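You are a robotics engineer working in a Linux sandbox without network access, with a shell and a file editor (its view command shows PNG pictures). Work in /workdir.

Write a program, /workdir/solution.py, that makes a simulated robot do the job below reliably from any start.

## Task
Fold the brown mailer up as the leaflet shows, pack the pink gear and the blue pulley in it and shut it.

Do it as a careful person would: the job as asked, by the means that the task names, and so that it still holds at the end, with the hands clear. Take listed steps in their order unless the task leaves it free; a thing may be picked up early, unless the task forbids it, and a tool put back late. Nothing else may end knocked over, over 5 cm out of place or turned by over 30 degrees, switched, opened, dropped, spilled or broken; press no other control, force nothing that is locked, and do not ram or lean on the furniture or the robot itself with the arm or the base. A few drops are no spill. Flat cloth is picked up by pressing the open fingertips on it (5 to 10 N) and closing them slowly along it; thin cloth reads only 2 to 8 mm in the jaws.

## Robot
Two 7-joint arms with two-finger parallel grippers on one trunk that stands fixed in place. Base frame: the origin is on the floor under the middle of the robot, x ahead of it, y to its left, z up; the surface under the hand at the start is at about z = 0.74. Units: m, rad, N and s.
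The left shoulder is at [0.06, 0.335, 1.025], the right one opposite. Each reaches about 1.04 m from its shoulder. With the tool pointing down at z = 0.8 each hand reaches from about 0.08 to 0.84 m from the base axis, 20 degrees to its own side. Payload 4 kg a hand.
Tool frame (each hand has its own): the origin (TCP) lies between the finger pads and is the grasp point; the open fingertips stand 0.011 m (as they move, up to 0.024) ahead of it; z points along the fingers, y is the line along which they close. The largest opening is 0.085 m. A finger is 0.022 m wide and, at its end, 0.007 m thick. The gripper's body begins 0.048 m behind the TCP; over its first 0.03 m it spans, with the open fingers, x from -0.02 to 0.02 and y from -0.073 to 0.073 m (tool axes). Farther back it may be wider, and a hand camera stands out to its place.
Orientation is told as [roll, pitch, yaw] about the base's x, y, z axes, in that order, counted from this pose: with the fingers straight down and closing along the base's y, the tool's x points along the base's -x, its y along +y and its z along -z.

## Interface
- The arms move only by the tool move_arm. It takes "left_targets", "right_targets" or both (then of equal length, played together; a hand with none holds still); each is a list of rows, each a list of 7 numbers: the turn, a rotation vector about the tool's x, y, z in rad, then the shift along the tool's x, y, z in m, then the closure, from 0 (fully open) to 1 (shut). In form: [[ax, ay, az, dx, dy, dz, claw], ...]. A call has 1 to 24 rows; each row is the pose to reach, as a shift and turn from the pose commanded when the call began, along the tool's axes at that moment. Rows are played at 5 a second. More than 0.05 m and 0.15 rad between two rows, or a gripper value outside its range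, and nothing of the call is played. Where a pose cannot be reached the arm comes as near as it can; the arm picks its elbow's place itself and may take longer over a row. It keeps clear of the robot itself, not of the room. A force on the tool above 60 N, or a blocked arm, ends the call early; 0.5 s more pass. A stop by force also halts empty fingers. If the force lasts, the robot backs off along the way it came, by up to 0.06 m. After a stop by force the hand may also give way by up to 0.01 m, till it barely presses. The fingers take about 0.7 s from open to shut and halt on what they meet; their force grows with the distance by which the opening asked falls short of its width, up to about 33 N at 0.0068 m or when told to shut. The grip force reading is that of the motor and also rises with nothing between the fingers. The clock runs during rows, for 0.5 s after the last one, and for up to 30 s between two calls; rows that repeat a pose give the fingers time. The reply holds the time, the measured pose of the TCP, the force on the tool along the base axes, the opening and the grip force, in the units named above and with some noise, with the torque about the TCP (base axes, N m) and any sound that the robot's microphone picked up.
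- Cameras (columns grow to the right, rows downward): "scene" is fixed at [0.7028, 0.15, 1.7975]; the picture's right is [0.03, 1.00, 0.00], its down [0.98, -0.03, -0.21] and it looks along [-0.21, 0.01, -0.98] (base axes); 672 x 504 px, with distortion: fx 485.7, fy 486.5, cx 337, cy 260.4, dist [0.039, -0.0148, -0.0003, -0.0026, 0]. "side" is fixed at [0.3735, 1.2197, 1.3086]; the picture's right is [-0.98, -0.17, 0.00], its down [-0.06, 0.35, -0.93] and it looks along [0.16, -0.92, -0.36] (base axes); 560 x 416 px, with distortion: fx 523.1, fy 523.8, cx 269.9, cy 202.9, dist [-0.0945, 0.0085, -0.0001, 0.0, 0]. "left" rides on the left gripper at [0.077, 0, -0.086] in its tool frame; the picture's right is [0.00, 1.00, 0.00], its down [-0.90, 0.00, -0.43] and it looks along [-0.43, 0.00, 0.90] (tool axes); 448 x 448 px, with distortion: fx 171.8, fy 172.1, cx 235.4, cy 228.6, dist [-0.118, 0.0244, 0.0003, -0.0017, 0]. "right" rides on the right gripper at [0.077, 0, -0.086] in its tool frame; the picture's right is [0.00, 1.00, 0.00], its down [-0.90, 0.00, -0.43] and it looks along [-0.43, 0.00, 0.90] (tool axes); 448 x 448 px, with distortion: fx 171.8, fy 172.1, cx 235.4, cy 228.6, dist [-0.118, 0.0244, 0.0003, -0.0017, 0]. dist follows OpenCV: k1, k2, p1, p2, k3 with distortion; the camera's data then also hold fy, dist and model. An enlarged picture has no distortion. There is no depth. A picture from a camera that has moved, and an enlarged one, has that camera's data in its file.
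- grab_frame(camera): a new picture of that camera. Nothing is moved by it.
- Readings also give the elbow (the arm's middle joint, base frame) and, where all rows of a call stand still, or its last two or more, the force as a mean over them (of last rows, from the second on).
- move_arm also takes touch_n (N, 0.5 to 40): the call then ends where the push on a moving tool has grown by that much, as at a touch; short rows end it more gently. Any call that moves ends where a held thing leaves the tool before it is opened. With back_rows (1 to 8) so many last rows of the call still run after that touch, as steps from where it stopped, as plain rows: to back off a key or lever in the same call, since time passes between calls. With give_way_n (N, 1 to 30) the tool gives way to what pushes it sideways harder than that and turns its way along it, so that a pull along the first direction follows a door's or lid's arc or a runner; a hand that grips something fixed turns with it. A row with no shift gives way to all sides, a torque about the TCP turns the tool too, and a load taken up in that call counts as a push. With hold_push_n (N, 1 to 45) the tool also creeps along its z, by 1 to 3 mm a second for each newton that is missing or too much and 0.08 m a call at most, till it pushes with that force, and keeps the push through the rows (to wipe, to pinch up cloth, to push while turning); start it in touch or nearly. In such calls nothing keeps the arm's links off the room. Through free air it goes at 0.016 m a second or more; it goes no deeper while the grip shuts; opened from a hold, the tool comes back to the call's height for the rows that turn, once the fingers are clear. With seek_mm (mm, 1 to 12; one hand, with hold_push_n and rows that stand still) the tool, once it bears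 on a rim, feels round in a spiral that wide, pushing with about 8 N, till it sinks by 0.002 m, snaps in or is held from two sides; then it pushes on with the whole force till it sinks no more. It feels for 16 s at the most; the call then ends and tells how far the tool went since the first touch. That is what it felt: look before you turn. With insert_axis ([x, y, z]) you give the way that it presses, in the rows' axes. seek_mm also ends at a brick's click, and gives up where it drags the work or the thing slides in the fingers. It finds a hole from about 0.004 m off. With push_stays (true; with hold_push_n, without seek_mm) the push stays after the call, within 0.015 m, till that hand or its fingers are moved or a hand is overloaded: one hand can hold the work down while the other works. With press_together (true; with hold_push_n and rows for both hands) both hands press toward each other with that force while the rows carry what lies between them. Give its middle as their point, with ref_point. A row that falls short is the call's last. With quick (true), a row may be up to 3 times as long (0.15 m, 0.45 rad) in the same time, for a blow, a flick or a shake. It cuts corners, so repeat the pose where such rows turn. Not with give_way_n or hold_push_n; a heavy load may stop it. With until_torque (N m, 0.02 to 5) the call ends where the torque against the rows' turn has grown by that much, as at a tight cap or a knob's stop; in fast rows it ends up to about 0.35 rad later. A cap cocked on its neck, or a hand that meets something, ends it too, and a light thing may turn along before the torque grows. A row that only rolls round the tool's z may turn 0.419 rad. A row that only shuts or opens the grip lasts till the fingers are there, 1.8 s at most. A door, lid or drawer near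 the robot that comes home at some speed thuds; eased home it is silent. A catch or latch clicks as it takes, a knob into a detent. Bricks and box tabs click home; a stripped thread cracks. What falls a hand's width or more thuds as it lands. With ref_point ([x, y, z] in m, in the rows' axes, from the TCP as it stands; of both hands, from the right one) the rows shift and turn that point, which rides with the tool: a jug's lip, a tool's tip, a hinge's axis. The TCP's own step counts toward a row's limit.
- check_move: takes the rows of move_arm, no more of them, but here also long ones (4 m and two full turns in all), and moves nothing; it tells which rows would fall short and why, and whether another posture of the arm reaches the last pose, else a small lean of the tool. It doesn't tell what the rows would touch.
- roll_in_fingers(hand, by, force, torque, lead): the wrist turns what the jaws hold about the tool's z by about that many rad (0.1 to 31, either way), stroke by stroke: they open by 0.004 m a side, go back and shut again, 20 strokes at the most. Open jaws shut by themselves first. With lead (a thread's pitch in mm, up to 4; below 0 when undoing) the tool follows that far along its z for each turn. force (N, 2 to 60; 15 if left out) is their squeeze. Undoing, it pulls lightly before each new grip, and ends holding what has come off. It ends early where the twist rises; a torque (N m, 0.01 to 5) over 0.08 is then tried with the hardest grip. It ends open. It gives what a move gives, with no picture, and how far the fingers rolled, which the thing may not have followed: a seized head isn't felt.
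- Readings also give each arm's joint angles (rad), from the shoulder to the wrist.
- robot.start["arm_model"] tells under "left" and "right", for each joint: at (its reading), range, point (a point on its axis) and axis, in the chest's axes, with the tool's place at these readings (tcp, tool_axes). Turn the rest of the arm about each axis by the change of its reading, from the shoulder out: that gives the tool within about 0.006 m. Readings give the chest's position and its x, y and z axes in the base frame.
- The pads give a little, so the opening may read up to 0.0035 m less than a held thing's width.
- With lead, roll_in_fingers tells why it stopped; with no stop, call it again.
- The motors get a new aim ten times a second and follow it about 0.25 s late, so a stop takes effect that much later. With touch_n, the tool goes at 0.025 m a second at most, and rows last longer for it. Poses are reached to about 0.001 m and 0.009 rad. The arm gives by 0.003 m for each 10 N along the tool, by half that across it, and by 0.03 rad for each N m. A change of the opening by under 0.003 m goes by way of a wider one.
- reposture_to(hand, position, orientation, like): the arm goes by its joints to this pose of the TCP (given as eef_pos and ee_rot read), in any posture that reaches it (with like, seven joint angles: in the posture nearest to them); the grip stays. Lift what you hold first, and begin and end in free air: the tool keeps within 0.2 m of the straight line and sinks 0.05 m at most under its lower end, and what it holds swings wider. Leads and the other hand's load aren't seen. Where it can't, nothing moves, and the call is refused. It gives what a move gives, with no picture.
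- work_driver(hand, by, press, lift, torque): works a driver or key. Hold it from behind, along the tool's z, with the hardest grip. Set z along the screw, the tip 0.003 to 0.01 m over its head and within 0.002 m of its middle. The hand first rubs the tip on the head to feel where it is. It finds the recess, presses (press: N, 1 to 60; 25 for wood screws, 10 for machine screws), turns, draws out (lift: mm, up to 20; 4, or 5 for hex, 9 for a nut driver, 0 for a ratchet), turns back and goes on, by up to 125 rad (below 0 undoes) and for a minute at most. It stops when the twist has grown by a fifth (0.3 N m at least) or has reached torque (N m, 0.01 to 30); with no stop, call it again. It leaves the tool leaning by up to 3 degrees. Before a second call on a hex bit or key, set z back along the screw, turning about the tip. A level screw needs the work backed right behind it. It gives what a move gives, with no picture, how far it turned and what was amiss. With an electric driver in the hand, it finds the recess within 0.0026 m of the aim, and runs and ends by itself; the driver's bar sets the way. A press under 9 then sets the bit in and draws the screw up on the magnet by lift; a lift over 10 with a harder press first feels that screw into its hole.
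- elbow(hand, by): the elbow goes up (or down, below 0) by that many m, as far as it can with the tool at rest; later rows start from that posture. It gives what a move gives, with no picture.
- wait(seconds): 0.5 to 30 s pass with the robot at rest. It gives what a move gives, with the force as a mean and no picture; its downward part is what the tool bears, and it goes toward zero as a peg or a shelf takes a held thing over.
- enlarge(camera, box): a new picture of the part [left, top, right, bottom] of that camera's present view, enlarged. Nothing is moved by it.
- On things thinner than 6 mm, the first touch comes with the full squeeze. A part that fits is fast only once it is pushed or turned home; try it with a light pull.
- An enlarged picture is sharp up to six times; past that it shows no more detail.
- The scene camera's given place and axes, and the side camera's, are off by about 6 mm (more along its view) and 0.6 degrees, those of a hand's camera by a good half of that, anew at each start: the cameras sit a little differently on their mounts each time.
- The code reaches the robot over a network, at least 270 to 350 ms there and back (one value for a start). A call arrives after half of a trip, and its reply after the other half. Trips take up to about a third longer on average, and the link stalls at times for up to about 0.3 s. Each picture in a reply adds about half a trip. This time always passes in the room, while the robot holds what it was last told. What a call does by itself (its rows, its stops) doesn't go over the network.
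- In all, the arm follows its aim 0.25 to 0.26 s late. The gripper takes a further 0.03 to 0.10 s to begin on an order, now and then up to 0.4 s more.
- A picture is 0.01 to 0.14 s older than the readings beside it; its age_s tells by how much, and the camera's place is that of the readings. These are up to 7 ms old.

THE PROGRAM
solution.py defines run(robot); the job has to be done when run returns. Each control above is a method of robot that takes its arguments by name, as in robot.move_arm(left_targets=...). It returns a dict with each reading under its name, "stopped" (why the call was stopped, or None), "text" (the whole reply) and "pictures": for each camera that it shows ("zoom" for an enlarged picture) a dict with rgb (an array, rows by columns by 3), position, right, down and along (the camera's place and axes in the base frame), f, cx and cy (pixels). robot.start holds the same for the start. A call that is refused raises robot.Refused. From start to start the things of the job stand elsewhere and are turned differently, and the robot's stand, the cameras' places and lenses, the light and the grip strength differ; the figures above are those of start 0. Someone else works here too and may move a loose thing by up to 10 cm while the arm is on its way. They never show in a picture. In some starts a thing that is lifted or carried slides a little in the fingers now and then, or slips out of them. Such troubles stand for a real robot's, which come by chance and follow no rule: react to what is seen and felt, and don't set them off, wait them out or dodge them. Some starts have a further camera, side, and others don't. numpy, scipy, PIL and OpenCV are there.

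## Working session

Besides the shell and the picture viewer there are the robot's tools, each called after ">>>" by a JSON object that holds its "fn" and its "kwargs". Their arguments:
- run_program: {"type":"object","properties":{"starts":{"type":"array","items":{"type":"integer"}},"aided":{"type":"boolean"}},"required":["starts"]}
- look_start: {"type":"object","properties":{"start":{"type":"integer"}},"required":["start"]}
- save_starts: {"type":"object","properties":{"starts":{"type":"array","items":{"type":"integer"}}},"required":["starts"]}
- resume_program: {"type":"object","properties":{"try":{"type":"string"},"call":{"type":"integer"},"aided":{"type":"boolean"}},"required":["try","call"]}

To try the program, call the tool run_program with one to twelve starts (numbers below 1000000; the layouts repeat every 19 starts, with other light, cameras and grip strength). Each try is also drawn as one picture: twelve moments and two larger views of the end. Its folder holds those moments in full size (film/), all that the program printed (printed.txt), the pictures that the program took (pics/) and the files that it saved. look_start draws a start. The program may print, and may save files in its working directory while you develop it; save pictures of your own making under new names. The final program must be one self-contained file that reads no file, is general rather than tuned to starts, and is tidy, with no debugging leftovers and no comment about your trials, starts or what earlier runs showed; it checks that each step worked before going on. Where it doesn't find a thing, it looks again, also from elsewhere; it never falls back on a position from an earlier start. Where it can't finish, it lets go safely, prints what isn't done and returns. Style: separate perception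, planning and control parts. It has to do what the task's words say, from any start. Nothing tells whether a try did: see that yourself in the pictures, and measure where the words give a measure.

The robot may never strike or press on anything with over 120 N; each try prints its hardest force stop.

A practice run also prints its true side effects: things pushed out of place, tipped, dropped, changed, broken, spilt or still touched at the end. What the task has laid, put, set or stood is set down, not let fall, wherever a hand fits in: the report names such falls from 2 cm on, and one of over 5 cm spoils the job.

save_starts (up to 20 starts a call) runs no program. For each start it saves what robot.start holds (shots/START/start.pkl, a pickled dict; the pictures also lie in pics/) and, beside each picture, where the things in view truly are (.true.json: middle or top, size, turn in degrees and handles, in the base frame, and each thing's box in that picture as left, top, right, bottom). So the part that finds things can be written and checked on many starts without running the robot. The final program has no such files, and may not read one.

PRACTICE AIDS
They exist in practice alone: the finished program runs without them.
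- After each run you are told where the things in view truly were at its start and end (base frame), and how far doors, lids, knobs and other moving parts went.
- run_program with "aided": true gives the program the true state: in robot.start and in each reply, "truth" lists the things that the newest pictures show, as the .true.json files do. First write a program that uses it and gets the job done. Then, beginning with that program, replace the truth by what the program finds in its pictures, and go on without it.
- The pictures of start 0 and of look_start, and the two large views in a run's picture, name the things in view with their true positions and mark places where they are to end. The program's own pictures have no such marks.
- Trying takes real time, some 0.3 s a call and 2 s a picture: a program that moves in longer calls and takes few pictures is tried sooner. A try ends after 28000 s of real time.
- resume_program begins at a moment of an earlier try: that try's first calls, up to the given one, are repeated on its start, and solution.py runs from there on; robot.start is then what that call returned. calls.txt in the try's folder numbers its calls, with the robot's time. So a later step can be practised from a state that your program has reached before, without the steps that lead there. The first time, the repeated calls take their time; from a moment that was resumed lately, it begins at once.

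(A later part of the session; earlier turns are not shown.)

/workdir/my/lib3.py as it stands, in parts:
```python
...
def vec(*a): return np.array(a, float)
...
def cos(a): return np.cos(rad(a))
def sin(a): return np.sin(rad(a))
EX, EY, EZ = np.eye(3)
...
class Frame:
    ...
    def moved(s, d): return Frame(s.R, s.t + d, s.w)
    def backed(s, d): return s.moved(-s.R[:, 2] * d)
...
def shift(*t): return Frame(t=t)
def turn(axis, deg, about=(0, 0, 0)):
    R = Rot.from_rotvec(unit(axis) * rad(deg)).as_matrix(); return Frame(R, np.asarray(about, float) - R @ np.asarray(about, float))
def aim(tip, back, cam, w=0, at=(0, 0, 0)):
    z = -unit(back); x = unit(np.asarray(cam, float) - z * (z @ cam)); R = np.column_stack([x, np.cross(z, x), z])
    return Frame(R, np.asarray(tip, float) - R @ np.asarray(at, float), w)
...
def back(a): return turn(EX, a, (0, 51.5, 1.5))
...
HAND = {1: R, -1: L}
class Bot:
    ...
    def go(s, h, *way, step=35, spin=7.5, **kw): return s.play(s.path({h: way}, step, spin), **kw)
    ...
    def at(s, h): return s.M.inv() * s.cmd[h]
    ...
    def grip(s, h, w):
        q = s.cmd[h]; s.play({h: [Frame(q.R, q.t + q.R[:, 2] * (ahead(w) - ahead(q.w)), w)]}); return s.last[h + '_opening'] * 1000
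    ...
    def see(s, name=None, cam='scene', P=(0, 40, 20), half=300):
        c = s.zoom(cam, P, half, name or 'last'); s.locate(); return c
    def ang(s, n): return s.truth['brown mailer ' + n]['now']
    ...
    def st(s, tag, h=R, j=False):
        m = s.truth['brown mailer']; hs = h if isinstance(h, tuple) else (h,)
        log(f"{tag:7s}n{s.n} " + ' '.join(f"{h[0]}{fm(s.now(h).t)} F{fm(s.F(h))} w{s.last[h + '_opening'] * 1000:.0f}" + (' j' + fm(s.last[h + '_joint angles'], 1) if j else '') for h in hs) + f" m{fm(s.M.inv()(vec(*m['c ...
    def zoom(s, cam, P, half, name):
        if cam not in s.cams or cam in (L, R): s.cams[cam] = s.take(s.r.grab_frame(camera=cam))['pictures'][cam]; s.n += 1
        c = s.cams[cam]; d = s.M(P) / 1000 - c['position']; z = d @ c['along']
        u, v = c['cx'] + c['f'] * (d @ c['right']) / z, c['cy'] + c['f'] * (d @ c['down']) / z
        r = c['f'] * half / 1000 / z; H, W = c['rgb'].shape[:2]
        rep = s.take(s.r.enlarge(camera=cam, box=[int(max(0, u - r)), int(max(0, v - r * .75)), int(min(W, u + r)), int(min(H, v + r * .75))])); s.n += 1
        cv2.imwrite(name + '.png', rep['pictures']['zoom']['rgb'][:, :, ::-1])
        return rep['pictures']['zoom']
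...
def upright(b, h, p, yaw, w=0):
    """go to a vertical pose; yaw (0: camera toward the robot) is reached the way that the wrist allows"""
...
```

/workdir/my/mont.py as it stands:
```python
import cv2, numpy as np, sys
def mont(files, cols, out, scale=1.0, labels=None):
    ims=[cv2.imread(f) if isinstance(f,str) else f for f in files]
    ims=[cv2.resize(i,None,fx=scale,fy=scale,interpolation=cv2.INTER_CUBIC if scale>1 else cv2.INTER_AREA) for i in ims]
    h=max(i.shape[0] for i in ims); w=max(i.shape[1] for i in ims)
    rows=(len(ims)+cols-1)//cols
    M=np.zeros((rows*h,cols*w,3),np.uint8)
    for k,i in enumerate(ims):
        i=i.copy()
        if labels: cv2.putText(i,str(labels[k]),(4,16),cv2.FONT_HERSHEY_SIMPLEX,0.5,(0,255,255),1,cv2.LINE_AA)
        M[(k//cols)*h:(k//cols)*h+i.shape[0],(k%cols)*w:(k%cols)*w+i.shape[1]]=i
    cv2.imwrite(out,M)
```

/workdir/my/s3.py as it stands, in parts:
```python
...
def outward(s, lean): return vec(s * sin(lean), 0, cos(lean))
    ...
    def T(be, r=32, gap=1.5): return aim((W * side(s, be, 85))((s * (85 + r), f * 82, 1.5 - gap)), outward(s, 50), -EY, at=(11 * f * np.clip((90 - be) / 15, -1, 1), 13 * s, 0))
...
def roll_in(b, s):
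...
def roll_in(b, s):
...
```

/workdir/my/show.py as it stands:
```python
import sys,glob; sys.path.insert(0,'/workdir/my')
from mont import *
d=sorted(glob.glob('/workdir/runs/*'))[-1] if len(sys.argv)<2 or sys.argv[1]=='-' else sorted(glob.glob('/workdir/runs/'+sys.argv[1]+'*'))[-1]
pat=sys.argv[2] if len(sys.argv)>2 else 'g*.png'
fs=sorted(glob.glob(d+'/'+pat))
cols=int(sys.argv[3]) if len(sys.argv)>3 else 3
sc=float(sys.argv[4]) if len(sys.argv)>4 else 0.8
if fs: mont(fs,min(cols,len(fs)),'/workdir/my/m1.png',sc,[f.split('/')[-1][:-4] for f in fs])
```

>>> {"fn": "resume_program", "kwargs": {"try": "036_start2", "call": 75, "aided": true}}

```text
start 2: the program ran to its end; ended at 369 s after 76 calls; force stops 0; side effects: none; picture: runs/037_start2/film.png
truly, at the start (base frame, m): brown mailer middle [0.406, 0.007, 0.741], turned -94.0 degrees; pink gear middle [0.58, 0.185, 0.748], turned -122.0 degrees; brown mailer inside top [0.41, 0.006, 0.743], turned -94.0 degrees; blue pulley middle [0.69, -0.21, 0.748], turned 51.0 degrees; brown mailer right inner wall middle [0.393, -0.179, 0.741], turned to -0.0 degrees (shut 90.0, open 0.0); brown mailer right wall top middle [0.395, -0.146, 0.741], turned to -0.0 degrees (shut 90.0, open 0.0); brown mailer right back ear middle [0.479, -0.106, 0.741], turned to 0.0 degrees (shut 90.0, open 0.0); brown mailer right outer wall middle [0.398, -0.112, 0.741], turned to -0.0 degrees (shut 90.0, open 0.0); brown mailer right lid wing middle [0.561, -0.104, 0.741], turned to 0.0 degrees (shut 90.0, open 0.0); refill coil middle [0.53, -0.455, 0.761], turned -90.0 degrees; brown mailer left inner wall middle [0.419, 0.192, 0.741], turned to -0.0 degrees (shut 90.0, open 0.0); brown mailer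 left wall top middle [0.417, 0.159, 0.741], turned to -0.0 degrees (shut 90.0, open 0.0); brown mailer left back ear middle [0.494, 0.108, 0.741], turned to 0.0 degrees (shut 90.0, open 0.0); humidity meter middle [0.38, -0.44, 0.748], turned -90.0 degrees; heat sink middle [0.48, 0.335, 0.746], turned -93.0 degrees; brown mailer left outer wall middle [0.414, 0.125, 0.741], turned to -0.0 degrees (shut 90.0, open 0.0)
truly, at the end (base frame, m): brown mailer middle [0.457, 0.006, 0.741], turned -96.0 degrees; pink gear middle [0.58, 0.185, 0.748], turned -122.0 degrees; brown mailer inside top [0.461, 0.006, 0.743], turned -96.0 degrees; blue pulley middle [0.69, -0.21, 0.748], turned 51.0 degrees; brown mailer right inner wall middle [0.447, -0.092, 0.806], turned to 70.7 degrees (shut 90.0, open 0.0); brown mailer right lid wing middle [0.526, -0.101, 0.849], turned to 0.1 degrees (shut 90.0, open 0.0); brown mailer front wall middle [0.405, 0.012, 0.772], turned to 86.9 degrees (shut 90.0, open 0.0); brown mailer right wall top middle [0.444, -0.12, 0.793], turned to 37.5 degrees (shut 90.0, open 0.0); brown mailer left front ear middle [0.411, 0.119, 0.77], turned to -11.5 degrees (shut 90.0, open 0.0); brown mailer lid middle [0.536, -0.002, 0.849], turned to -0.3 degrees (shut 90.0, open 0.0); brown mailer right back ear middle [0.485, -0.087, 0.775], turned to 78.0 degrees (shut 90.0, open 0.0); brown mailer right front ear middle [0.418, -0.078, 0.772], turned to 83.8 degrees (shut 90.0, open 0.0); brown mailer right outer wall middle [0.446, -0.101, 0.765], turned to 51.2 degrees (shut 90.0, open 0.0); brown mailer tuck flap middle [0.555, -0.004, 0.923], turned to -0.0 degrees (shut 90.0, open 0.0); brown mailer left lid wing middle [0.546, 0.097, 0.849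], turned to 1.0 degrees (shut 90.0, open 0.0); brown mailer left outer wall middle [0.47, 0.124, 0.742], turned to 0.7 degrees (shut 90.0, open 0.0)
truly, parts that move: brown mailer right inner wall turns from 90 (shut) to 0 (open) degrees: -0 at the start, -0.6 to 122.2 on the way, 70.7 at the end; brown mailer right wall top turns from 90 (shut) to 0 (open) degrees: -0 at the start, -0.1 to 72.2 on the way, 37.5 at the end; brown mailer right back ear turns from 90 (shut) to 0 (open) degrees: 0 at the start, -33.2 to 137.1 on the way, 78 at the end; brown mailer right outer wall turns from 90 (shut) to 0 (open) degrees: -0 at the start, -0 to 90.5 on the way, 51.2 at the end; brown mailer right lid wing turns from 90 (shut) to 0 (open) degrees: 0 at the start, 0 to 0.1 on the way, 0.1 at the end; brown mailer left inner wall turns from 90 (shut) to 0 (open) degrees: -0 at the start, -0 to 3.2 on the way, 1.9 at the end; brown mailer left wall top turns from 90 (shut) to 0 (open) degrees: -0 at the start, -0 to 3.7 on the way, 1.3 at the end; brown mailer left back ear turns from 90 (shut) to 0 (open) degrees: 0 at the start, -8.4 to 1.6 on the way, -8.4 at the end
```

```bash
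cd /workdir; d=$(ls -d runs/* | tail -1); echo $d; cat $d/log.txt
```

```text
runs/037_start2
moved  n8 l[-44 -53 33] F[0 0 0] w3 m[1 0 2] 0 0 | fw=88 lfe=-12 rfe=-12
rolled n9 l[-57 -56 54] F[0 0 0] w3 m[-5 0 37] 0 16 | fw=82 lfe=-12 liw=3 low=8 lwt=4 rfe=-12
pinch  n12 l[-57 -56 54] F[-1 -1 0] w3 r[86 78 63] F[1 0 0] w3 m[-6 -1 37] 0 16 | fw=83 lfe=-12 low=7 lwt=4 rfe=-12
r0     n13 l[-45 -53 33] F[-3 -2 1] w3 r[96 63 26] F[2 3 1] w3 m[0 0 2] 0 0 | bw=63 fw=88 lfe=-12 rfe=-12
a85    n14 l[-45 -53 33] F[-3 -1 2] w3 j[0.9 0.6 0.3 1.9 -0.2 0.6 -2.1] r[96 54 29] F[2 3 1] w3 j[-0.7 1.4 -1.0 1.7 -0.2 0.6 1.9] m[0 0 2] 0 0 | bw=85 fw=88 lfe=-12 rfe=-12
a110   n18 r[95 42 28] F[0 0 0] w3 m[-1 -1 2] 0 0 | bw=110 fw=87 rfe=-12
a130   n19 r[94 35 25] F[0 0 3] w3 m[-1 -2 1] 1 0 | bw=130 fw=87 rbe=-18 rfe=-12
a140   n20 r[94 33 23] F[0 0 3] w3 m[-1 -2 2] 0 0 | bw=139 fw=87 rbe=-27 rfe=-12
a148   n21 r[93 31 23] F[0 2 8] w3 j[-0.7 1.3 -1.0 2.0 0.4 0.2 2.4] m[-1 -2 2] 0 1 | bw=145 fw=87 rbe=-33 rfe=-12
held   n22 r[93 31 23] F[0 1 6] w3 m[1 -7 2] 3 1 | bw=145 fw=87 rbe=-32 rfe=-12
back   n24 r[95 53 28] F[0 1 2] w3 m[-7 9 5] -6 3 | bw=87 fw=87 lfe=-12 rbe=-6 rfe=-12 row=2
free   n26 r[158 54 58] F[1 -1 1] w30 m[-7 8 1] -6 0 | bw=84 lfe=-12 rbe=-6 rfe=-12
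look   n28 r[269 0 160] F[1 1 0] w0 m[0 0 1] 0 0 | bw=84 fw=87 lbe=-8 lfe=-12
clamp  n31 l[-45 -53 32] F[0 1 1] w3 m[0 0 2] 0 0 | bw=83 fw=87 lbe=-8 lfe=-12 rfe=-12
near   n32 r[126 -79 21] F[-1 0 0] w0 m[1 0 2] 0 0 | bw=82 fw=87 lbe=-8 lfe=-12 rbe=-6 rfe=-12
ear105 n33 r[87 -12 24] F[2 -1 0] w0 m[0 0 2] 1 0 | bw=81 fw=87 lbe=-8 lfe=-12 rbe=-6 rfe=94
ear125 n34 r[77 -15 24] F[0 1 0] w0 m[0 -1 2] 0 0 | bw=81 fw=87 lbe=-8 lfe=-12 rbe=-6 rfe=116
ear145 n35 r[68 -23 24] F[-1 1 0] w0 m[1 -1 2] 0 0 | bw=81 fw=87 lbe=-8 lfe=-12 rbe=-6 rfe=138
held   n36 r[68 -23 24] F[0 1 0] w0 m[1 -1 2] 0 0 | bw=81 fw=87 lbe=-8 lfe=-12 rbe=-6 rfe=138
 free  n37 r[166 -12 69] F[0 -1 0] w0 m[0 0 2] 0 0 | bw=80 fw=87 lbe=-8 lfe=-12 rbe=-6 rfe=79
near   n38 r[125 80 19] F[0 0 0] w0 m[0 0 2] 0 0 | bw=80 fw=87 lbe=-8 lfe=-12 rbe=-6 rfe=79
ear105 n39 r[88 14 27] F[1 1 0] w0 m[0 0 2] 0 0 | bw=82 fw=87 lbe=-8 lfe=-12 rbe=93 rfe=79
ear125 n40 r[77 19 27] F[1 1 1] w0 m[0 0 2] 1 0 | bw=80 fw=86 lfe=-12 rbe=113 rfe=79
ear150 n41 r[67 28 25] F[2 -1 0] w0 m[0 0 2] 1 0 | bw=74 fw=87 lfe=-12 rbe=137 rfe=79
held   n42 r[67 28 25] F[1 0 0] w0 m[0 0 2] 1 0 | bw=74 fw=87 lfe=-12 rbe=137 rfe=78
 free  n43 r[166 14 72] F[0 0 -1] w0 m[0 0 2] 0 0 | bw=74 fw=87 lbe=-8 lfe=-12 rbe=78 rfe=78
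pre    n44 r[244 -2 86] F[-1 1 0] w44 j[-1.3 1.8 -1.5 2.0 0.7 0.9 2.9] m[-1 0 23] 0 10 | bw=74 fw=85 lbe=-8 lfe=-12 low=6 lwt=2 rfe=78
pinch  n46 l[-51 -53 46] F[0 0 -1] w3 r[161 -1 56] F[0 0 0] w3 m[-1 0 24] 0 10 | bw=74 fw=87 lbe=-8 lfe=-12 low=5 lwt=2 rbe=78 rfe=78 riw=5 rwt=4
t22    n47 l[-45 -53 32] F[-1 1 1] w3 r[160 0 32] F[0 0 -1] w3 m[1 0 2] 0 1 | bw=74 fw=87 lbe=-8 lfe=-12 rbe=78 rfe=78 riw=4 row=20 rwt=5
t40    n48 r[148 0 51] F[1 -1 -2] w3 m[1 0 2] 0 0 | bw=74 fw=87 lbe=-8 lfe=-12 rbe=78 rfe=81 row=39
t60    n49 r[128 0 68] F[1 0 -2] w3 m[1 0 2] 0 0 | bw=74 fw=87 lbe=-8 lfe=-12 rbe=78 rfe=85 row=59
t78    n50 r[105 0 77] F[1 0 -1] w3 m[1 0 2] 0 0 | bw=74 fw=87 lbe=-8 lfe=-12 rbe=85 rfe=88 row=77
t91    n51 r[88 0 79] F[1 -1 -1] w3 m[0 0 2] 0 0 | bw=74 fw=87 lfe=-12 rbe=90 rfe=90 row=90
free   n55 r[185 0 126] F[-1 -1 1] w30 m[1 0 2] 0 0 | bw=74 fw=87 lbe=-8 lfe=-12 rfe=83 row=47
x150   n57 r[131 -1 59] F[0 0 0] w60 m[1 0 2] 0 0 | bw=74 fw=87 lbe=-8 lfe=-12 rbe=85 rfe=88 row=78 rwt=2
x90    n58 r[73 0 66] F[3 0 1] w62 m[-1 0 2] 1 0 | bw=74 fw=87 lfe=-12 rbe=91 rfe=90 riw=12 row=90 rwt=34
l32    n59 r[75 0 63] F[2 -1 3] w43 m[0 0 2] 0 0 | bw=74 fw=87 lfe=-12 rbe=95 rfe=90 riw=13 row=90 rwt=60
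l25    n60 r[80 -1 59] F[0 0 5] w25 m[1 0 2] 0 0 | bw=74 fw=87 lfe=-12 rbe=94 rfe=89 riw=22 row=89 rwt=72
  stopped: stopped in row 7 (right hand): the held thing left the tool; the commanded pose is now the measured one
l12    n63 r[83 0 49] F[0 0 1] w18 m[1 -1 2] 0 0 | bw=74 fw=87 lfe=-12 rbe=89 rfe=89 riw=90 row=88 rwt=60
l0     n64 r[83 2 41] F[2 -2 17] w17 m[1 0 2] 0 0 | bw=75 fw=87 lfe=-12 rbe=89 rfe=89 riw=105 row=89 rwt=57
z18    n65 r[82 3 28] F[1 -1 19] w17 m[1 0 2] 0 0 | bw=75 fw=87 lfe=-12 rbe=89 rfe=89 riw=112 row=90 rwt=55
w0     n69 r[86 3 25] F[3 0 16] w9 m[1 0 2] 0 0 | bw=76 fw=87 lfe=-12 rbe=90 rfe=90 riw=122 row=90 rwt=57
open   n70 r[83 1 20] F[-2 0 3] w20 m[2 -1 2] 0 0 | bw=76 fw=87 lfe=-12 rbe=90 rfe=90 riw=120 row=90 rwt=46
away   n71 r[85 1 131] F[0 -1 -1] w20 m[1 -1 2] 0 0 | bw=76 fw=87 lfe=-12 rbe=78 rfe=84 riw=71 row=51 rwt=38
end    n76 r[84 2 130] F[-1 0 0] w20 m[0 0 1] 0 0 | fw=87 lfe=-12 rbe=78 rfe=84 riw=71 row=51 rwt=38
```

```bash
cd /workdir; python3 - <<'EOF'
s=open('my/lib3.py').read()
s=s.replace("w{s.last[h + '_opening'] * 1000:.0f}\"","w{s.last[h + '_opening'] * 1000:.0f}/{s.last[h + '_gripper_force']:.0f}\"")
open('my/lib3.py','w').write(s)
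EOF
cat >> my/s3.py <<'EOF'
def BW(s, w=0, g=25): return aim((s * 64, 51.5 + 33, 1.5), vec(s * cos(g), sin(g), 0), EY, w)
def hold_back(b, s, a, to=90):
    h = HAND[s]; b.go(h, (back(a) * BW(s, 36)).backed(110).moved(EZ * 30), (back(a) * BW(s, 36)).backed(90)); b.st('pre', h, True)
    b.go(h, back(a) * BW(s, 36), step=12); b.go(h, back(a) * BW(s), step=10); b.go(h, back(to) * BW(s), spin=3); b.st('holdb', h, True)
EOF
cat > my/e19.py <<'EOF'
def run(robot):
    b = Bot(robot); b.go(R, b.at(R).moved(vec(0, -200, 30))); b.see('g0')
    b.go(L, *upright(b, L, (-220, 0, 170), 120, 36)); b.see()
    hold_back(b, -1, b.ang('back wall')); b.see()
    roll_in(b, 1)
EOF
cat my/lib3.py my/s3.py my/e19.py > solution.py; tail -1 runs/037_start2/calls.txt
```

```text
151 368.8 s enlarge
```

>>> {"fn": "resume_program", "kwargs": {"try": "037_start2", "call": 151, "aided": true}}

```text
start 2: the program ran to its end; ended at 414 s after 28 calls; force stops 0; side effects: mailer back is still touched; mailer left back ear is still touched; picture: runs/038_start2/film.png
truly, at the start (base frame, m): brown mailer middle [0.406, 0.007, 0.741], turned -94.0 degrees; pink gear middle [0.58, 0.185, 0.748], turned -122.0 degrees; brown mailer inside top [0.41, 0.006, 0.743], turned -94.0 degrees; blue pulley middle [0.69, -0.21, 0.748], turned 51.0 degrees; brown mailer right inner wall middle [0.393, -0.179, 0.741], turned to -0.0 degrees (shut 90.0, open 0.0); brown mailer right wall top middle [0.395, -0.146, 0.741], turned to -0.0 degrees (shut 90.0, open 0.0); brown mailer right back ear middle [0.479, -0.106, 0.741], turned to 0.0 degrees (shut 90.0, open 0.0); brown mailer right outer wall middle [0.398, -0.112, 0.741], turned to -0.0 degrees (shut 90.0, open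 0.0); brown mailer right lid wing middle [0.561, -0.104, 0.741], turned to 0.0 degrees (shut 90.0, open 0.0); refill coil middle [0.53, -0.455, 0.761], turned -90.0 degrees; brown mailer left inner wall middle [0.419, 0.192, 0.741], turned to -0.0 degrees (shut 90.0, open 0.0); brown mailer left wall top middle [0.417, 0.159, 0.741], turned to -0.0 degrees (shut 90.0, open 0.0); brown mailer left back ear middle [0.494, 0.108, 0.741], turned to 0.0 degrees (shut 90.0, open 0.0); humidity meter middle [0.38, -0.44, 0.748], turned -90.0 degrees; heat sink middle [0.48, 0.335, 0.746], turned -93.0 degrees; brown mailer left outer wall middle [0.414, 0.125, 0.741], turned to -0.0 degrees (shut 90.0, open 0.0)
truly, at the end (base frame, m): brown mailer middle [0.458, 0.007, 0.742], turned -96.0 degrees; pink gear middle [0.58, 0.185, 0.748], turned -122.0 degrees; brown mailer inside top [0.462, 0.007, 0.744], turned -96.0 degrees; blue pulley middle [0.69, -0.21, 0.748], turned 51.0 degrees; brown mailer left back ear middle [0.52, 0.109, 0.77], turned to -0.3 degrees (shut 90.0, open 0.0); brown mailer right lid wing middle [0.5, -0.096, 0.854], turned to 0.3 degrees (shut 90.0, open 0.0); brown mailer left lid wing middle [0.52, 0.101, 0.852], turned to 1.0 degrees (shut 90.0, open 0.0); brown mailer left outer wall middle [0.47, 0.125, 0.742], turned to 0.8 degrees (shut 90.0, open 0.0); brown mailer back wall middle [0.509, 0.002, 0.773], turned to 90.1 degrees (shut 90.0, open 0.0); brown mailer right inner wall middle [0.447, -0.092, 0.808], turned to 69.5 degrees (shut 90.0, open 0.0); brown mailer left wall top middle [0.474, 0.159, 0.742], turned to 1.0 degrees (shut 90.0, open 0.0); brown mailer right wall top middle [0.445, -0.119, 0.794], turned to 38.0 degrees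 (shut 90.0, open 0.0); brown mailer lid middle [0.51, 0.002, 0.853], turned to -1.3 degrees (shut 90.0, open 0.0); brown mailer tuck flap middle [0.512, 0.003, 0.93], turned to -0.0 degrees (shut 90.0, open 0.0); brown mailer left front ear middle [0.411, 0.12, 0.77], turned to -11.5 degrees (shut 90.0, open 0.0); brown mailer left inner wall middle [0.477, 0.192, 0.743], turned to 1.1 degrees (shut 90.0, open 0.0)
truly, parts that move: brown mailer right inner wall turns from 90 (shut) to 0 (open) degrees: -0 at the start, -0.5 to 122.1 on the way, 69.5 at the end; brown mailer right wall top turns from 90 (shut) to 0 (open) degrees: -0 at the start, -0.1 to 71.1 on the way, 38 at the end; brown mailer right back ear turns from 90 (shut) to 0 (open) degrees: 0 at the start, -33.2 to 137.1 on the way, 89.4 at the end; brown mailer right outer wall turns from 90 (shut) to 0 (open) degrees: -0 at the start, -0 to 90.5 on the way, 89.5 at the end; brown mailer right lid wing turns from 90 (shut) to 0 (open) degrees: 0 at the start, 0 to 1.3 on the way, 0.3 at the end; brown mailer left inner wall turns from 90 (shut) to 0 (open) degrees: -0 at the start, -0 to 3.2 on the way, 1.1 at the end; brown mailer left wall top turns from 90 (shut) to 0 (open) degrees: -0 at the start, -0 to 3.7 on the way, 1 at the end; brown mailer left back ear turns from 90 (shut) to 0 (open) degrees: 0 at the start, -8.4 to 1.6 on the way, -0.3 at the end
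```

```bash
cd /workdir; d=$(ls -d runs/* | tail -1); echo $d; cat $d/log.txt;  python3 my/show.py - 'g*.png' 4 0.7
```

```text
runs/038_start2
pre    n6 l[-146 70 69] F[1 0 0] w36/0 j[-0.6 1.3 -0.8 1.4 -0.3 1.1 1.8] m[0 0 1] 0 0 | bw=75 lbe=-8 lfe=-12 rwt=38
holdb  n9 l[-65 51 34] F[-1 1 0] w3/38 j[-0.6 1.4 -0.9 1.7 -0.2 0.6 2.1] m[-1 0 2] 0 0 | bw=90 fw=87 lfe=-12 rbe=86 rfe=83
x150   n12 r[130 0 58] F[-1 0 0] w60/0 m[0 0 2] 0 0 | bw=90 rbe=86 rfe=83 riw=69 row=48 rwt=38
x90    n13 r[72 0 64] F[1 0 0] w60/1 m[-1 0 2] 0 0 | bw=90 rbe=89 rfe=89 riw=69 row=86 rwt=38
l32    n14 r[73 0 61] F[0 0 0] w42/0 m[0 0 2] 0 0 | bw=90 rbe=89 rfe=89 riw=69 row=87 rwt=38
l25    n15 r[79 0 57] F[1 0 0] w24/0 m[0 0 2] 0 0 | bw=90 rbe=89 rfe=89 riw=73 row=88 rwt=40
l12    n18 r[83 0 47] F[0 0 -1] w18/0 m[0 0 2] 0 0 | bw=90 rbe=89 rfe=89 riw=98 row=88 rwt=53
l0     n19 r[83 0 32] F[-1 -1 0] w15/1 m[1 1 2] 1 0 | bw=90 fw=85 rbe=90 rfe=89 riw=113 row=90 rwt=57
z18    n20 r[83 0 18] F[-1 0 1] w15/1 m[0 1 2] 1 0 | bw=90 fw=85 rbe=90 rfe=90 riw=112 row=90 rwt=61
w0     n24 r[85 0 18] F[1 -1 3] w9/18 m[0 1 2] 1 0 | bw=90 fw=85 rbe=90 rfe=90 riw=118 row=90 rwt=61
open   n25 r[84 -1 18] F[-1 -1 1] w20/0 m[1 0 2] 0 0 | bw=90 fw=85 rbe=89 rfe=89 riw=110 row=90 rwt=60
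away   n26 r[85 -1 130] F[0 1 0] w20/0 m[0 0 2] 0 0 | bw=90 lfe=-12 riw=70 rwt=38
```

```bash
cd /workdir; cat > my/e20.py <<'EOF'
def run(robot):
    b = Bot(robot); b.M = shift(457, 6, 740) * turn(EZ, -96); b.yaw = -96
    b.grip(L, 36); b.go(L, b.at(L).backed(70), step=15)
    b.go(L, *upright(b, L, (-220, 0, 170), 120, 36)); b.see()
    hold_back(b, -1, b.ang('back wall')); b.see()
    roll_in(b, 1); b.see('g4', P=(60, 0, 30), half=150); b.st('end')
EOF
cat my/lib3.py my/s3.py my/e20.py > solution.py; sed -n '128,132p' runs/037_start2/calls.txt
```

```text
128 334.8 s move_arm
129 336.0 s move_arm
130 337.6 s move_arm
131 339.3 s move_arm
132 341.8 s move_arm
```

>>> {"fn": "resume_program", "kwargs": {"try": "037_start2", "call": 130, "aided": true}}

```text
start 2: the program ran to its end; ended at 383 s after 29 calls; force stops 0; side effects: mailer back is still touched; mailer left back ear is still touched; picture: runs/039_start2/film.png
truly, at the start (base frame, m): brown mailer middle [0.406, 0.007, 0.741], turned -94.0 degrees; pink gear middle [0.58, 0.185, 0.748], turned -122.0 degrees; brown mailer inside top [0.41, 0.006, 0.743], turned -94.0 degrees; blue pulley middle [0.69, -0.21, 0.748], turned 51.0 degrees; brown mailer right inner wall middle [0.393, -0.179, 0.741], turned to -0.0 degrees (shut 90.0, open 0.0); brown mailer right wall top middle [0.395, -0.146, 0.741], turned to -0.0 degrees (shut 90.0, open 0.0); brown mailer right back ear middle [0.479, -0.106, 0.741], turned to 0.0 degrees (shut 90.0, open 0.0); brown mailer right outer wall middle [0.398, -0.112, 0.741], turned to -0.0 degrees (shut 90.0, open 0.0); brown mailer right lid wing middle [0.561, -0.104, 0.741], turned to 0.0 degrees (shut 90.0, open 0.0); refill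 coil middle [0.53, -0.455, 0.761], turned -90.0 degrees; brown mailer left inner wall middle [0.419, 0.192, 0.741], turned to -0.0 degrees (shut 90.0, open 0.0); brown mailer left wall top middle [0.417, 0.159, 0.741], turned to -0.0 degrees (shut 90.0, open 0.0); brown mailer left back ear middle [0.494, 0.108, 0.741], turned to 0.0 degrees (shut 90.0, open 0.0); humidity meter middle [0.38, -0.44, 0.748], turned -90.0 degrees; heat sink middle [0.48, 0.335, 0.746], turned -93.0 degrees; brown mailer left outer wall middle [0.414, 0.125, 0.741], turned to -0.0 degrees (shut 90.0, open 0.0)
truly, at the end (base frame, m): brown mailer middle [0.458, 0.007, 0.743], turned -96.0 degrees; pink gear middle [0.58, 0.185, 0.748], turned -122.0 degrees; brown mailer inside top [0.462, 0.006, 0.745], turned -96.0 degrees; blue pulley middle [0.69, -0.21, 0.748], turned 51.0 degrees; brown mailer left back ear middle [0.521, 0.109, 0.77], turned to -0.4 degrees (shut 90.0, open 0.0); brown mailer right lid wing middle [0.498, -0.095, 0.856], turned to -0.1 degrees (shut 90.0, open 0.0); brown mailer left lid wing middle [0.519, 0.102, 0.852], turned to 1.0 degrees (shut 90.0, open 0.0); brown mailer left outer wall middle [0.471, 0.125, 0.741], turned to 1.1 degrees (shut 90.0, open 0.0); brown mailer right inner wall middle [0.448, -0.092, 0.816], turned to 36.0 degrees (shut 90.0, open 0.0); brown mailer back wall middle [0.509, 0.002, 0.774], turned to 90.0 degrees (shut 90.0, open 0.0); brown mailer left wall top middle [0.474, 0.159, 0.742], turned to 1.2 degrees (shut 90.0, open 0.0); brown mailer right wall top middle [0.445, -0.118, 0.796], turned to 57.4 degrees (shut 90.0, open 0.0); brown mailer tuck flap middle [0.507, 0.005, 0.931], turned to -0.0 degrees (shut 90.0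, open 0.0); brown mailer lid middle [0.509, 0.003, 0.854], turned to 1.2 degrees (shut 90.0, open 0.0); brown mailer left front ear middle [0.412, 0.12, 0.77], turned to -11.5 degrees (shut 90.0, open 0.0); brown mailer left inner wall middle [0.478, 0.191, 0.743], turned to 1.2 degrees (shut 90.0, open 0.0)
truly, parts that move: brown mailer right inner wall turns from 90 (shut) to 0 (open) degrees: -0 at the start, -0.6 to 64.1 on the way, 36 at the end; brown mailer right wall top turns from 90 (shut) to 0 (open) degrees: -0 at the start, -0.1 to 97.8 on the way, 57.4 at the end; brown mailer right back ear turns from 90 (shut) to 0 (open) degrees: 0 at the start, -33.2 to 137.1 on the way, 89.4 at the end; brown mailer right outer wall turns from 90 (shut) to 0 (open) degrees: -0 at the start, -0 to 90.4 on the way, 89 at the end; brown mailer right lid wing turns from 90 (shut) to 0 (open) degrees: 0 at the start, -0.1 to 1.2 on the way, -0.1 at the end; brown mailer left inner wall turns from 90 (shut) to 0 (open) degrees: -0 at the start, -0 to 3.2 on the way, 1.2 at the end; brown mailer left wall top turns from 90 (shut) to 0 (open) degrees: -0 at the start, -0 to 3.7 on the way, 1.2 at the end; brown mailer left back ear turns from 90 (shut) to 0 (open) degrees: 0 at the start, -8.4 to 1.6 on the way, -0.4 at the end
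```

```bash
cd /workdir; d=$(ls -d runs/* | tail -1); echo $d; cat $d/log.txt;  python3 my/show.py - 'g*.png' 4 0.7
```

```text
runs/039_start2
pre    n6 l[-145 71 70] F[0 0 -0] w36/0 j[-0.6 1.3 -0.8 1.4 -0.3 1.1 1.8] m[0 0 1] 0 0 | lbe=-8 lfe=-12 rbe=78 rfe=83 row=47
holdb  n9 l[-64 52 34] F[0 0 2] w3/38 j[-0.6 1.4 -0.9 1.6 -0.2 0.7 2.1] m[-2 1 2] 0 0 | bw=90 fw=87 lfe=-12
x150   n12 r[131 -2 59] F[0 -1 -1] w60/0 m[0 -1 2] 0 0 | bw=90 rbe=88 rfe=87 row=77
x90    n13 r[72 0 65] F[2 -1 1] w62/1 m[-2 -1 2] 0 0 | bw=90 rbe=90 rfe=90 riw=11 row=90 rwt=35
l32    n14 r[74 0 62] F[2 0 3] w42/0 m[-1 -1 2] 0 0 | bw=90 rbe=90 rfe=90 riw=10 row=90 rwt=63
l25    n15 r[81 -1 59] F[0 0 3] w24/1 m[-1 -1 2] 0 0 | bw=90 rbe=89 rfe=89 riw=9 row=87 rwt=85
l12    n18 r[82 0 51] F[0 0 9] w18/3 m[-1 -1 2] 0 0 | bw=90 rbe=89 rfe=90 riw=39 row=88 rwt=97
l0     n19 r[83 4 45] F[6 1 21] w16/4 m[-1 2 1] 1 0 | bw=90 fw=86 rbe=89 rfe=89 riw=63 row=89 rwt=98
z18    n20 r[81 6 41] F[11 -4 41] w17/6 m[-1 2 1] 1 0 | bw=90 fw=86 rbe=89 rfe=89 riw=63 row=89 rwt=98
w0     n24 r[81 6 41] F[11 -3 43] w16/42 m[-1 2 1] 1 0 | bw=90 fw=86 rbe=89 rfe=89 riw=64 row=89 rwt=97
open   n25 r[82 7 41] F[10 -3 40] w20/1 m[-1 2 2] 1 0 | bw=90 fw=86 rbe=89 rfe=89 riw=62 row=89 rwt=98
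away   n26 r[85 -1 131] F[0 1 0] w20/0 m[0 -1 3] 0 1 | bw=90 lfe=-12 riw=36 rwt=57
end    n29 r[85 0 131] F[0 1 0] w20/0 m[0 0 3] 0 1 | bw=90 lfe=-12 riw=36 rwt=57
```

```bash
cd /workdir; cat > my/e21.py <<'EOF'
def run(robot):
    b = Bot(robot); b.M = shift(458, 7, 740) * turn(EZ, -96); b.yaw = -96; s = 1
    h = HAND[s]; T = lambda X, z, lean, w: aim((s * X, 0, z), outward(s, lean), -EY, w, at=(0, -s * w / 2, 0))
    b.go(h, T(180, 110, 40, 60), T(160, 36, 50, 60)); b.go(h, T(112, 42, 50, 60), T(91, 42, 50, 60), step=10); b.st('x90', h)
    b.go(h, T(91, 42, 25, 52), T(91, 36, 0, 45), spin=4); b.st('l0', h)
    b.go(h, T(91, 20, 0, 34), step=3); b.st('w34', h)
    for w in (26, 20, 15, 11):
        b.go(h, T(91, 20 + (34 - w) / 8, 0, w), step=2); b.st(f'w{w}', h)
    b.go(h, T(89.5, 23, 0, 7.5), step=2); b.st('w7', h); b.zoom(h, (s * 70, 0, 40), 90, 'g2')
    for z in (18, 13, 8):
        b.go(h, T(89.5, z, 0, 7.5), step=2); b.st(f'z{z}', h)
    b.go(h, T(95, 14, 0, 20), step=2); b.st('open', h)
    b.go(h, T(95, 130, 0, 20)); b.st('away', h); b.zoom(h, (s * 70, 0, 40), 90, 'g3')
EOF
cat my/lib3.py my/s3.py my/e21.py > solution.py; tail -1 runs/039_start2/calls.txt
```

```text
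159 383.1 s enlarge
```

>>> {"fn": "resume_program", "kwargs": {"try": "039_start2", "call": 159, "aided": true}}

```text
start 2: the program ran to its end; ended at 415 s after 18 calls; force stops 1, the hardest at 62 N; side effects: mailer back is still touched; mailer left back ear is still touched; picture: runs/040_start2/film.png
truly, at the start (base frame, m): brown mailer middle [0.406, 0.007, 0.741], turned -94.0 degrees; pink gear middle [0.58, 0.185, 0.748], turned -122.0 degrees; brown mailer inside top [0.41, 0.006, 0.743], turned -94.0 degrees; blue pulley middle [0.69, -0.21, 0.748], turned 51.0 degrees; brown mailer right inner wall middle [0.393, -0.179, 0.741], turned to -0.0 degrees (shut 90.0, open 0.0); brown mailer right wall top middle [0.395, -0.146, 0.741], turned to -0.0 degrees (shut 90.0, open 0.0); brown mailer right back ear middle [0.479, -0.106, 0.741], turned to 0.0 degrees (shut 90.0, open 0.0); brown mailer right outer wall middle [0.398, -0.112, 0.741], turned to -0.0 degrees (shut 90.0, open 0.0); brown mailer right lid wing middle [0.561, -0.104, 0.741], turned to 0.0 degrees (shut 90.0, open 0.0); refill coil middle [0.53, -0.455, 0.761], turned -90.0 degrees; brown mailer left inner wall middle [0.419, 0.192, 0.741], turned to -0.0 degrees (shut 90.0, open 0.0); brown mailer left wall top middle [0.417, 0.159, 0.741], turned to -0.0 degrees (shut 90.0, open 0.0); brown mailer left back ear middle [0.494, 0.108, 0.741], turned to 0.0 degrees (shut 90.0, open 0.0); humidity meter middle [0.38, -0.44, 0.748], turned -90.0 degrees; heat sink middle [0.48, 0.335, 0.746], turned -93.0 degrees; brown mailer left outer wall middle [0.414, 0.125, 0.741], turned to -0.0 degrees (shut 90.0, open 0.0)
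truly, at the end (base frame, m): brown mailer middle [0.462, 0.012, 0.742], turned -95.0 degrees; pink gear middle [0.58, 0.185, 0.748], turned -122.0 degrees; brown mailer inside top [0.466, 0.011, 0.744], turned -95.0 degrees; blue pulley middle [0.69, -0.21, 0.748], turned 51.0 degrees; brown mailer left back ear middle [0.523, 0.114, 0.771], turned to -0.6 degrees (shut 90.0, open 0.0); brown mailer right lid wing middle [0.503, -0.092, 0.853], turned to 0.4 degrees (shut 90.0, open 0.0); brown mailer left lid wing middle [0.521, 0.106, 0.852], turned to 1.0 degrees (shut 90.0, open 0.0); brown mailer left outer wall middle [0.473, 0.13, 0.743], turned to 0.9 degrees (shut 90.0, open 0.0); brown mailer back wall middle [0.513, 0.007, 0.772], turned to 91.2 degrees (shut 90.0, open 0.0); brown mailer right wall top middle [0.455, -0.073, 0.804], turned to 80.3 degrees (shut 90.0, open 0.0); brown mailer left wall top middle [0.476, 0.164, 0.743], turned to 1.2 degrees (shut 90.0, open 0.0); brown mailer lid middle [0.512, 0.007, 0.852], turned to 0.5 degrees (shut 90.0, open 0.0); brown mailer tuck flap middle [0.512, 0.007, 0.929], turned to -0.0 degrees (shut 90.0, open 0.0); brown mailer left front ear middle [0.414, 0.123, 0.772], turned to -11.5 degrees (shut 90.0, open 0.0); brown mailer right inner wall middle [0.455, -0.07, 0.775], turned to 98.9 degrees (shut 90.0, open 0.0); brown mailer right outer wall middle [0.454, -0.077, 0.773], turned to 89.6 degrees (shut 90.0, open 0.0)
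truly, parts that move: brown mailer right inner wall turns from 90 (shut) to 0 (open) degrees: -0 at the start, -0.2 to 109.5 on the way, 98.9 at the end; brown mailer right wall top turns from 90 (shut) to 0 (open) degrees: -0 at the start, -0.1 to 97.8 on the way, 80.3 at the end; brown mailer right back ear turns from 90 (shut) to 0 (open) degrees: 0 at the start, 0 to 90.1 on the way, 89.5 at the end; brown mailer right outer wall turns from 90 (shut) to 0 (open) degrees: -0 at the start, -0 to 90.4 on the way, 89.6 at the end; brown mailer right lid wing turns from 90 (shut) to 0 (open) degrees: 0 at the start, -1.6 to 1.2 on the way, 0.4 at the end; brown mailer left inner wall turns from 90 (shut) to 0 (open) degrees: -0 at the start, -0 to 1.3 on the way, 1.2 at the end; brown mailer left wall top turns from 90 (shut) to 0 (open) degrees: -0 at the start, -0 to 1.3 on the way, 1.2 at the end; brown mailer left back ear turns from 90 (shut) to 0 (open) degrees: 0 at the start, -8.4 to 0.2 on the way, -0.6 at the end
```

```bash
cd /workdir; d=$(ls -d runs/* | tail -1); echo $d; cat $d/log.txt;  python3 my/show.py - 'g*.png' 4 0.9
```

```text
runs/040_start2
x90    n2 r[73 1 65] F[1 0 1] w61/0 m[-1 0 3] 0 1 | bw=90 rbe=89 rfe=88 riw=36 row=82 rwt=57
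l0     n3 r[74 8 48] F[20 -1 21] w46/3 m[-5 4 2] 1 0 | bw=90 rbe=89 rfe=88 riw=68 row=81 rwt=56
w34    n4 r[73 9 44] F[16 -2 38] w36/4 m[-6 4 1] 2 0 | bw=90 fw=85 lbe=-2 rbe=89 rfe=88 riw=94 row=84 rwt=39
w26    n5 r[76 10 43] F[11 -1 33] w27/2 m[-6 4 2] 2 0 | bw=90 fw=85 lbe=-2 rbe=89 rfe=89 riw=96 row=87 rwt=51
w20    n6 r[77 9 43] F[8 0 32] w20/2 m[-6 4 2] 2 0 | bw=90 fw=85 lbe=-2 rbe=89 rfe=89 riw=101 row=88 rwt=57
w15    n7 r[78 9 42] F[5 0 30] w15/2 m[-6 4 2] 2 0 | bw=90 fw=85 lbe=-2 rbe=89 rfe=89 riw=102 row=89 rwt=67
w11    n8 r[79 8 42] F[3 0 29] w12/2 m[-6 4 2] 1 0 | bw=90 fw=85 rbe=89 rfe=89 riw=105 row=90 rwt=71
w7     n9 r[79 8 42] F[1 0 29] w11/13 m[-5 4 2] 1 0 | bw=90 fw=85 rbe=90 rfe=90 riw=110 row=90 rwt=70
z18    n12 r[79 8 42] F[5 -2 38] w11/13 m[-5 4 1] 1 0 | bw=90 fw=85 rbe=90 rfe=90 riw=108 row=90 rwt=72
  FAR ['right'] [('[9 6 28]', 5)] ['[0.2 0.7 -0.5 1.8 0.6 0.7 1.9]']
z13    n13 r[79 9 41] F[9 -6 48] w11/13 m[-5 4 1] 1 0 | bw=90 fw=85 rbe=90 rfe=89 riw=103 row=90 rwt=77
  note: heard: click
  stopped: stopped in row 6 (right hand): the force on the tool passed its limit at 62 N (the readings are from after the stop); the commanded pose is now the me
z8     n14 r[79 11 42] F[2 0 4] w11/14 m[-7 5 3] 1 2 | bw=91 fw=85 rbe=89 rfe=89 riw=99 row=90 rwt=81
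open   n15 r[80 8 39] F[7 -4 45] w20/0 m[-7 5 2] 1 1 | bw=91 fw=85 rbe=90 rfe=89 riw=99 row=90 rwt=80
away   n16 r[85 -1 130] F[0 0 1] w20/0 m[-5 3 2] 1 1 | bw=91 lfe=-12 riw=99 rwt=80
```

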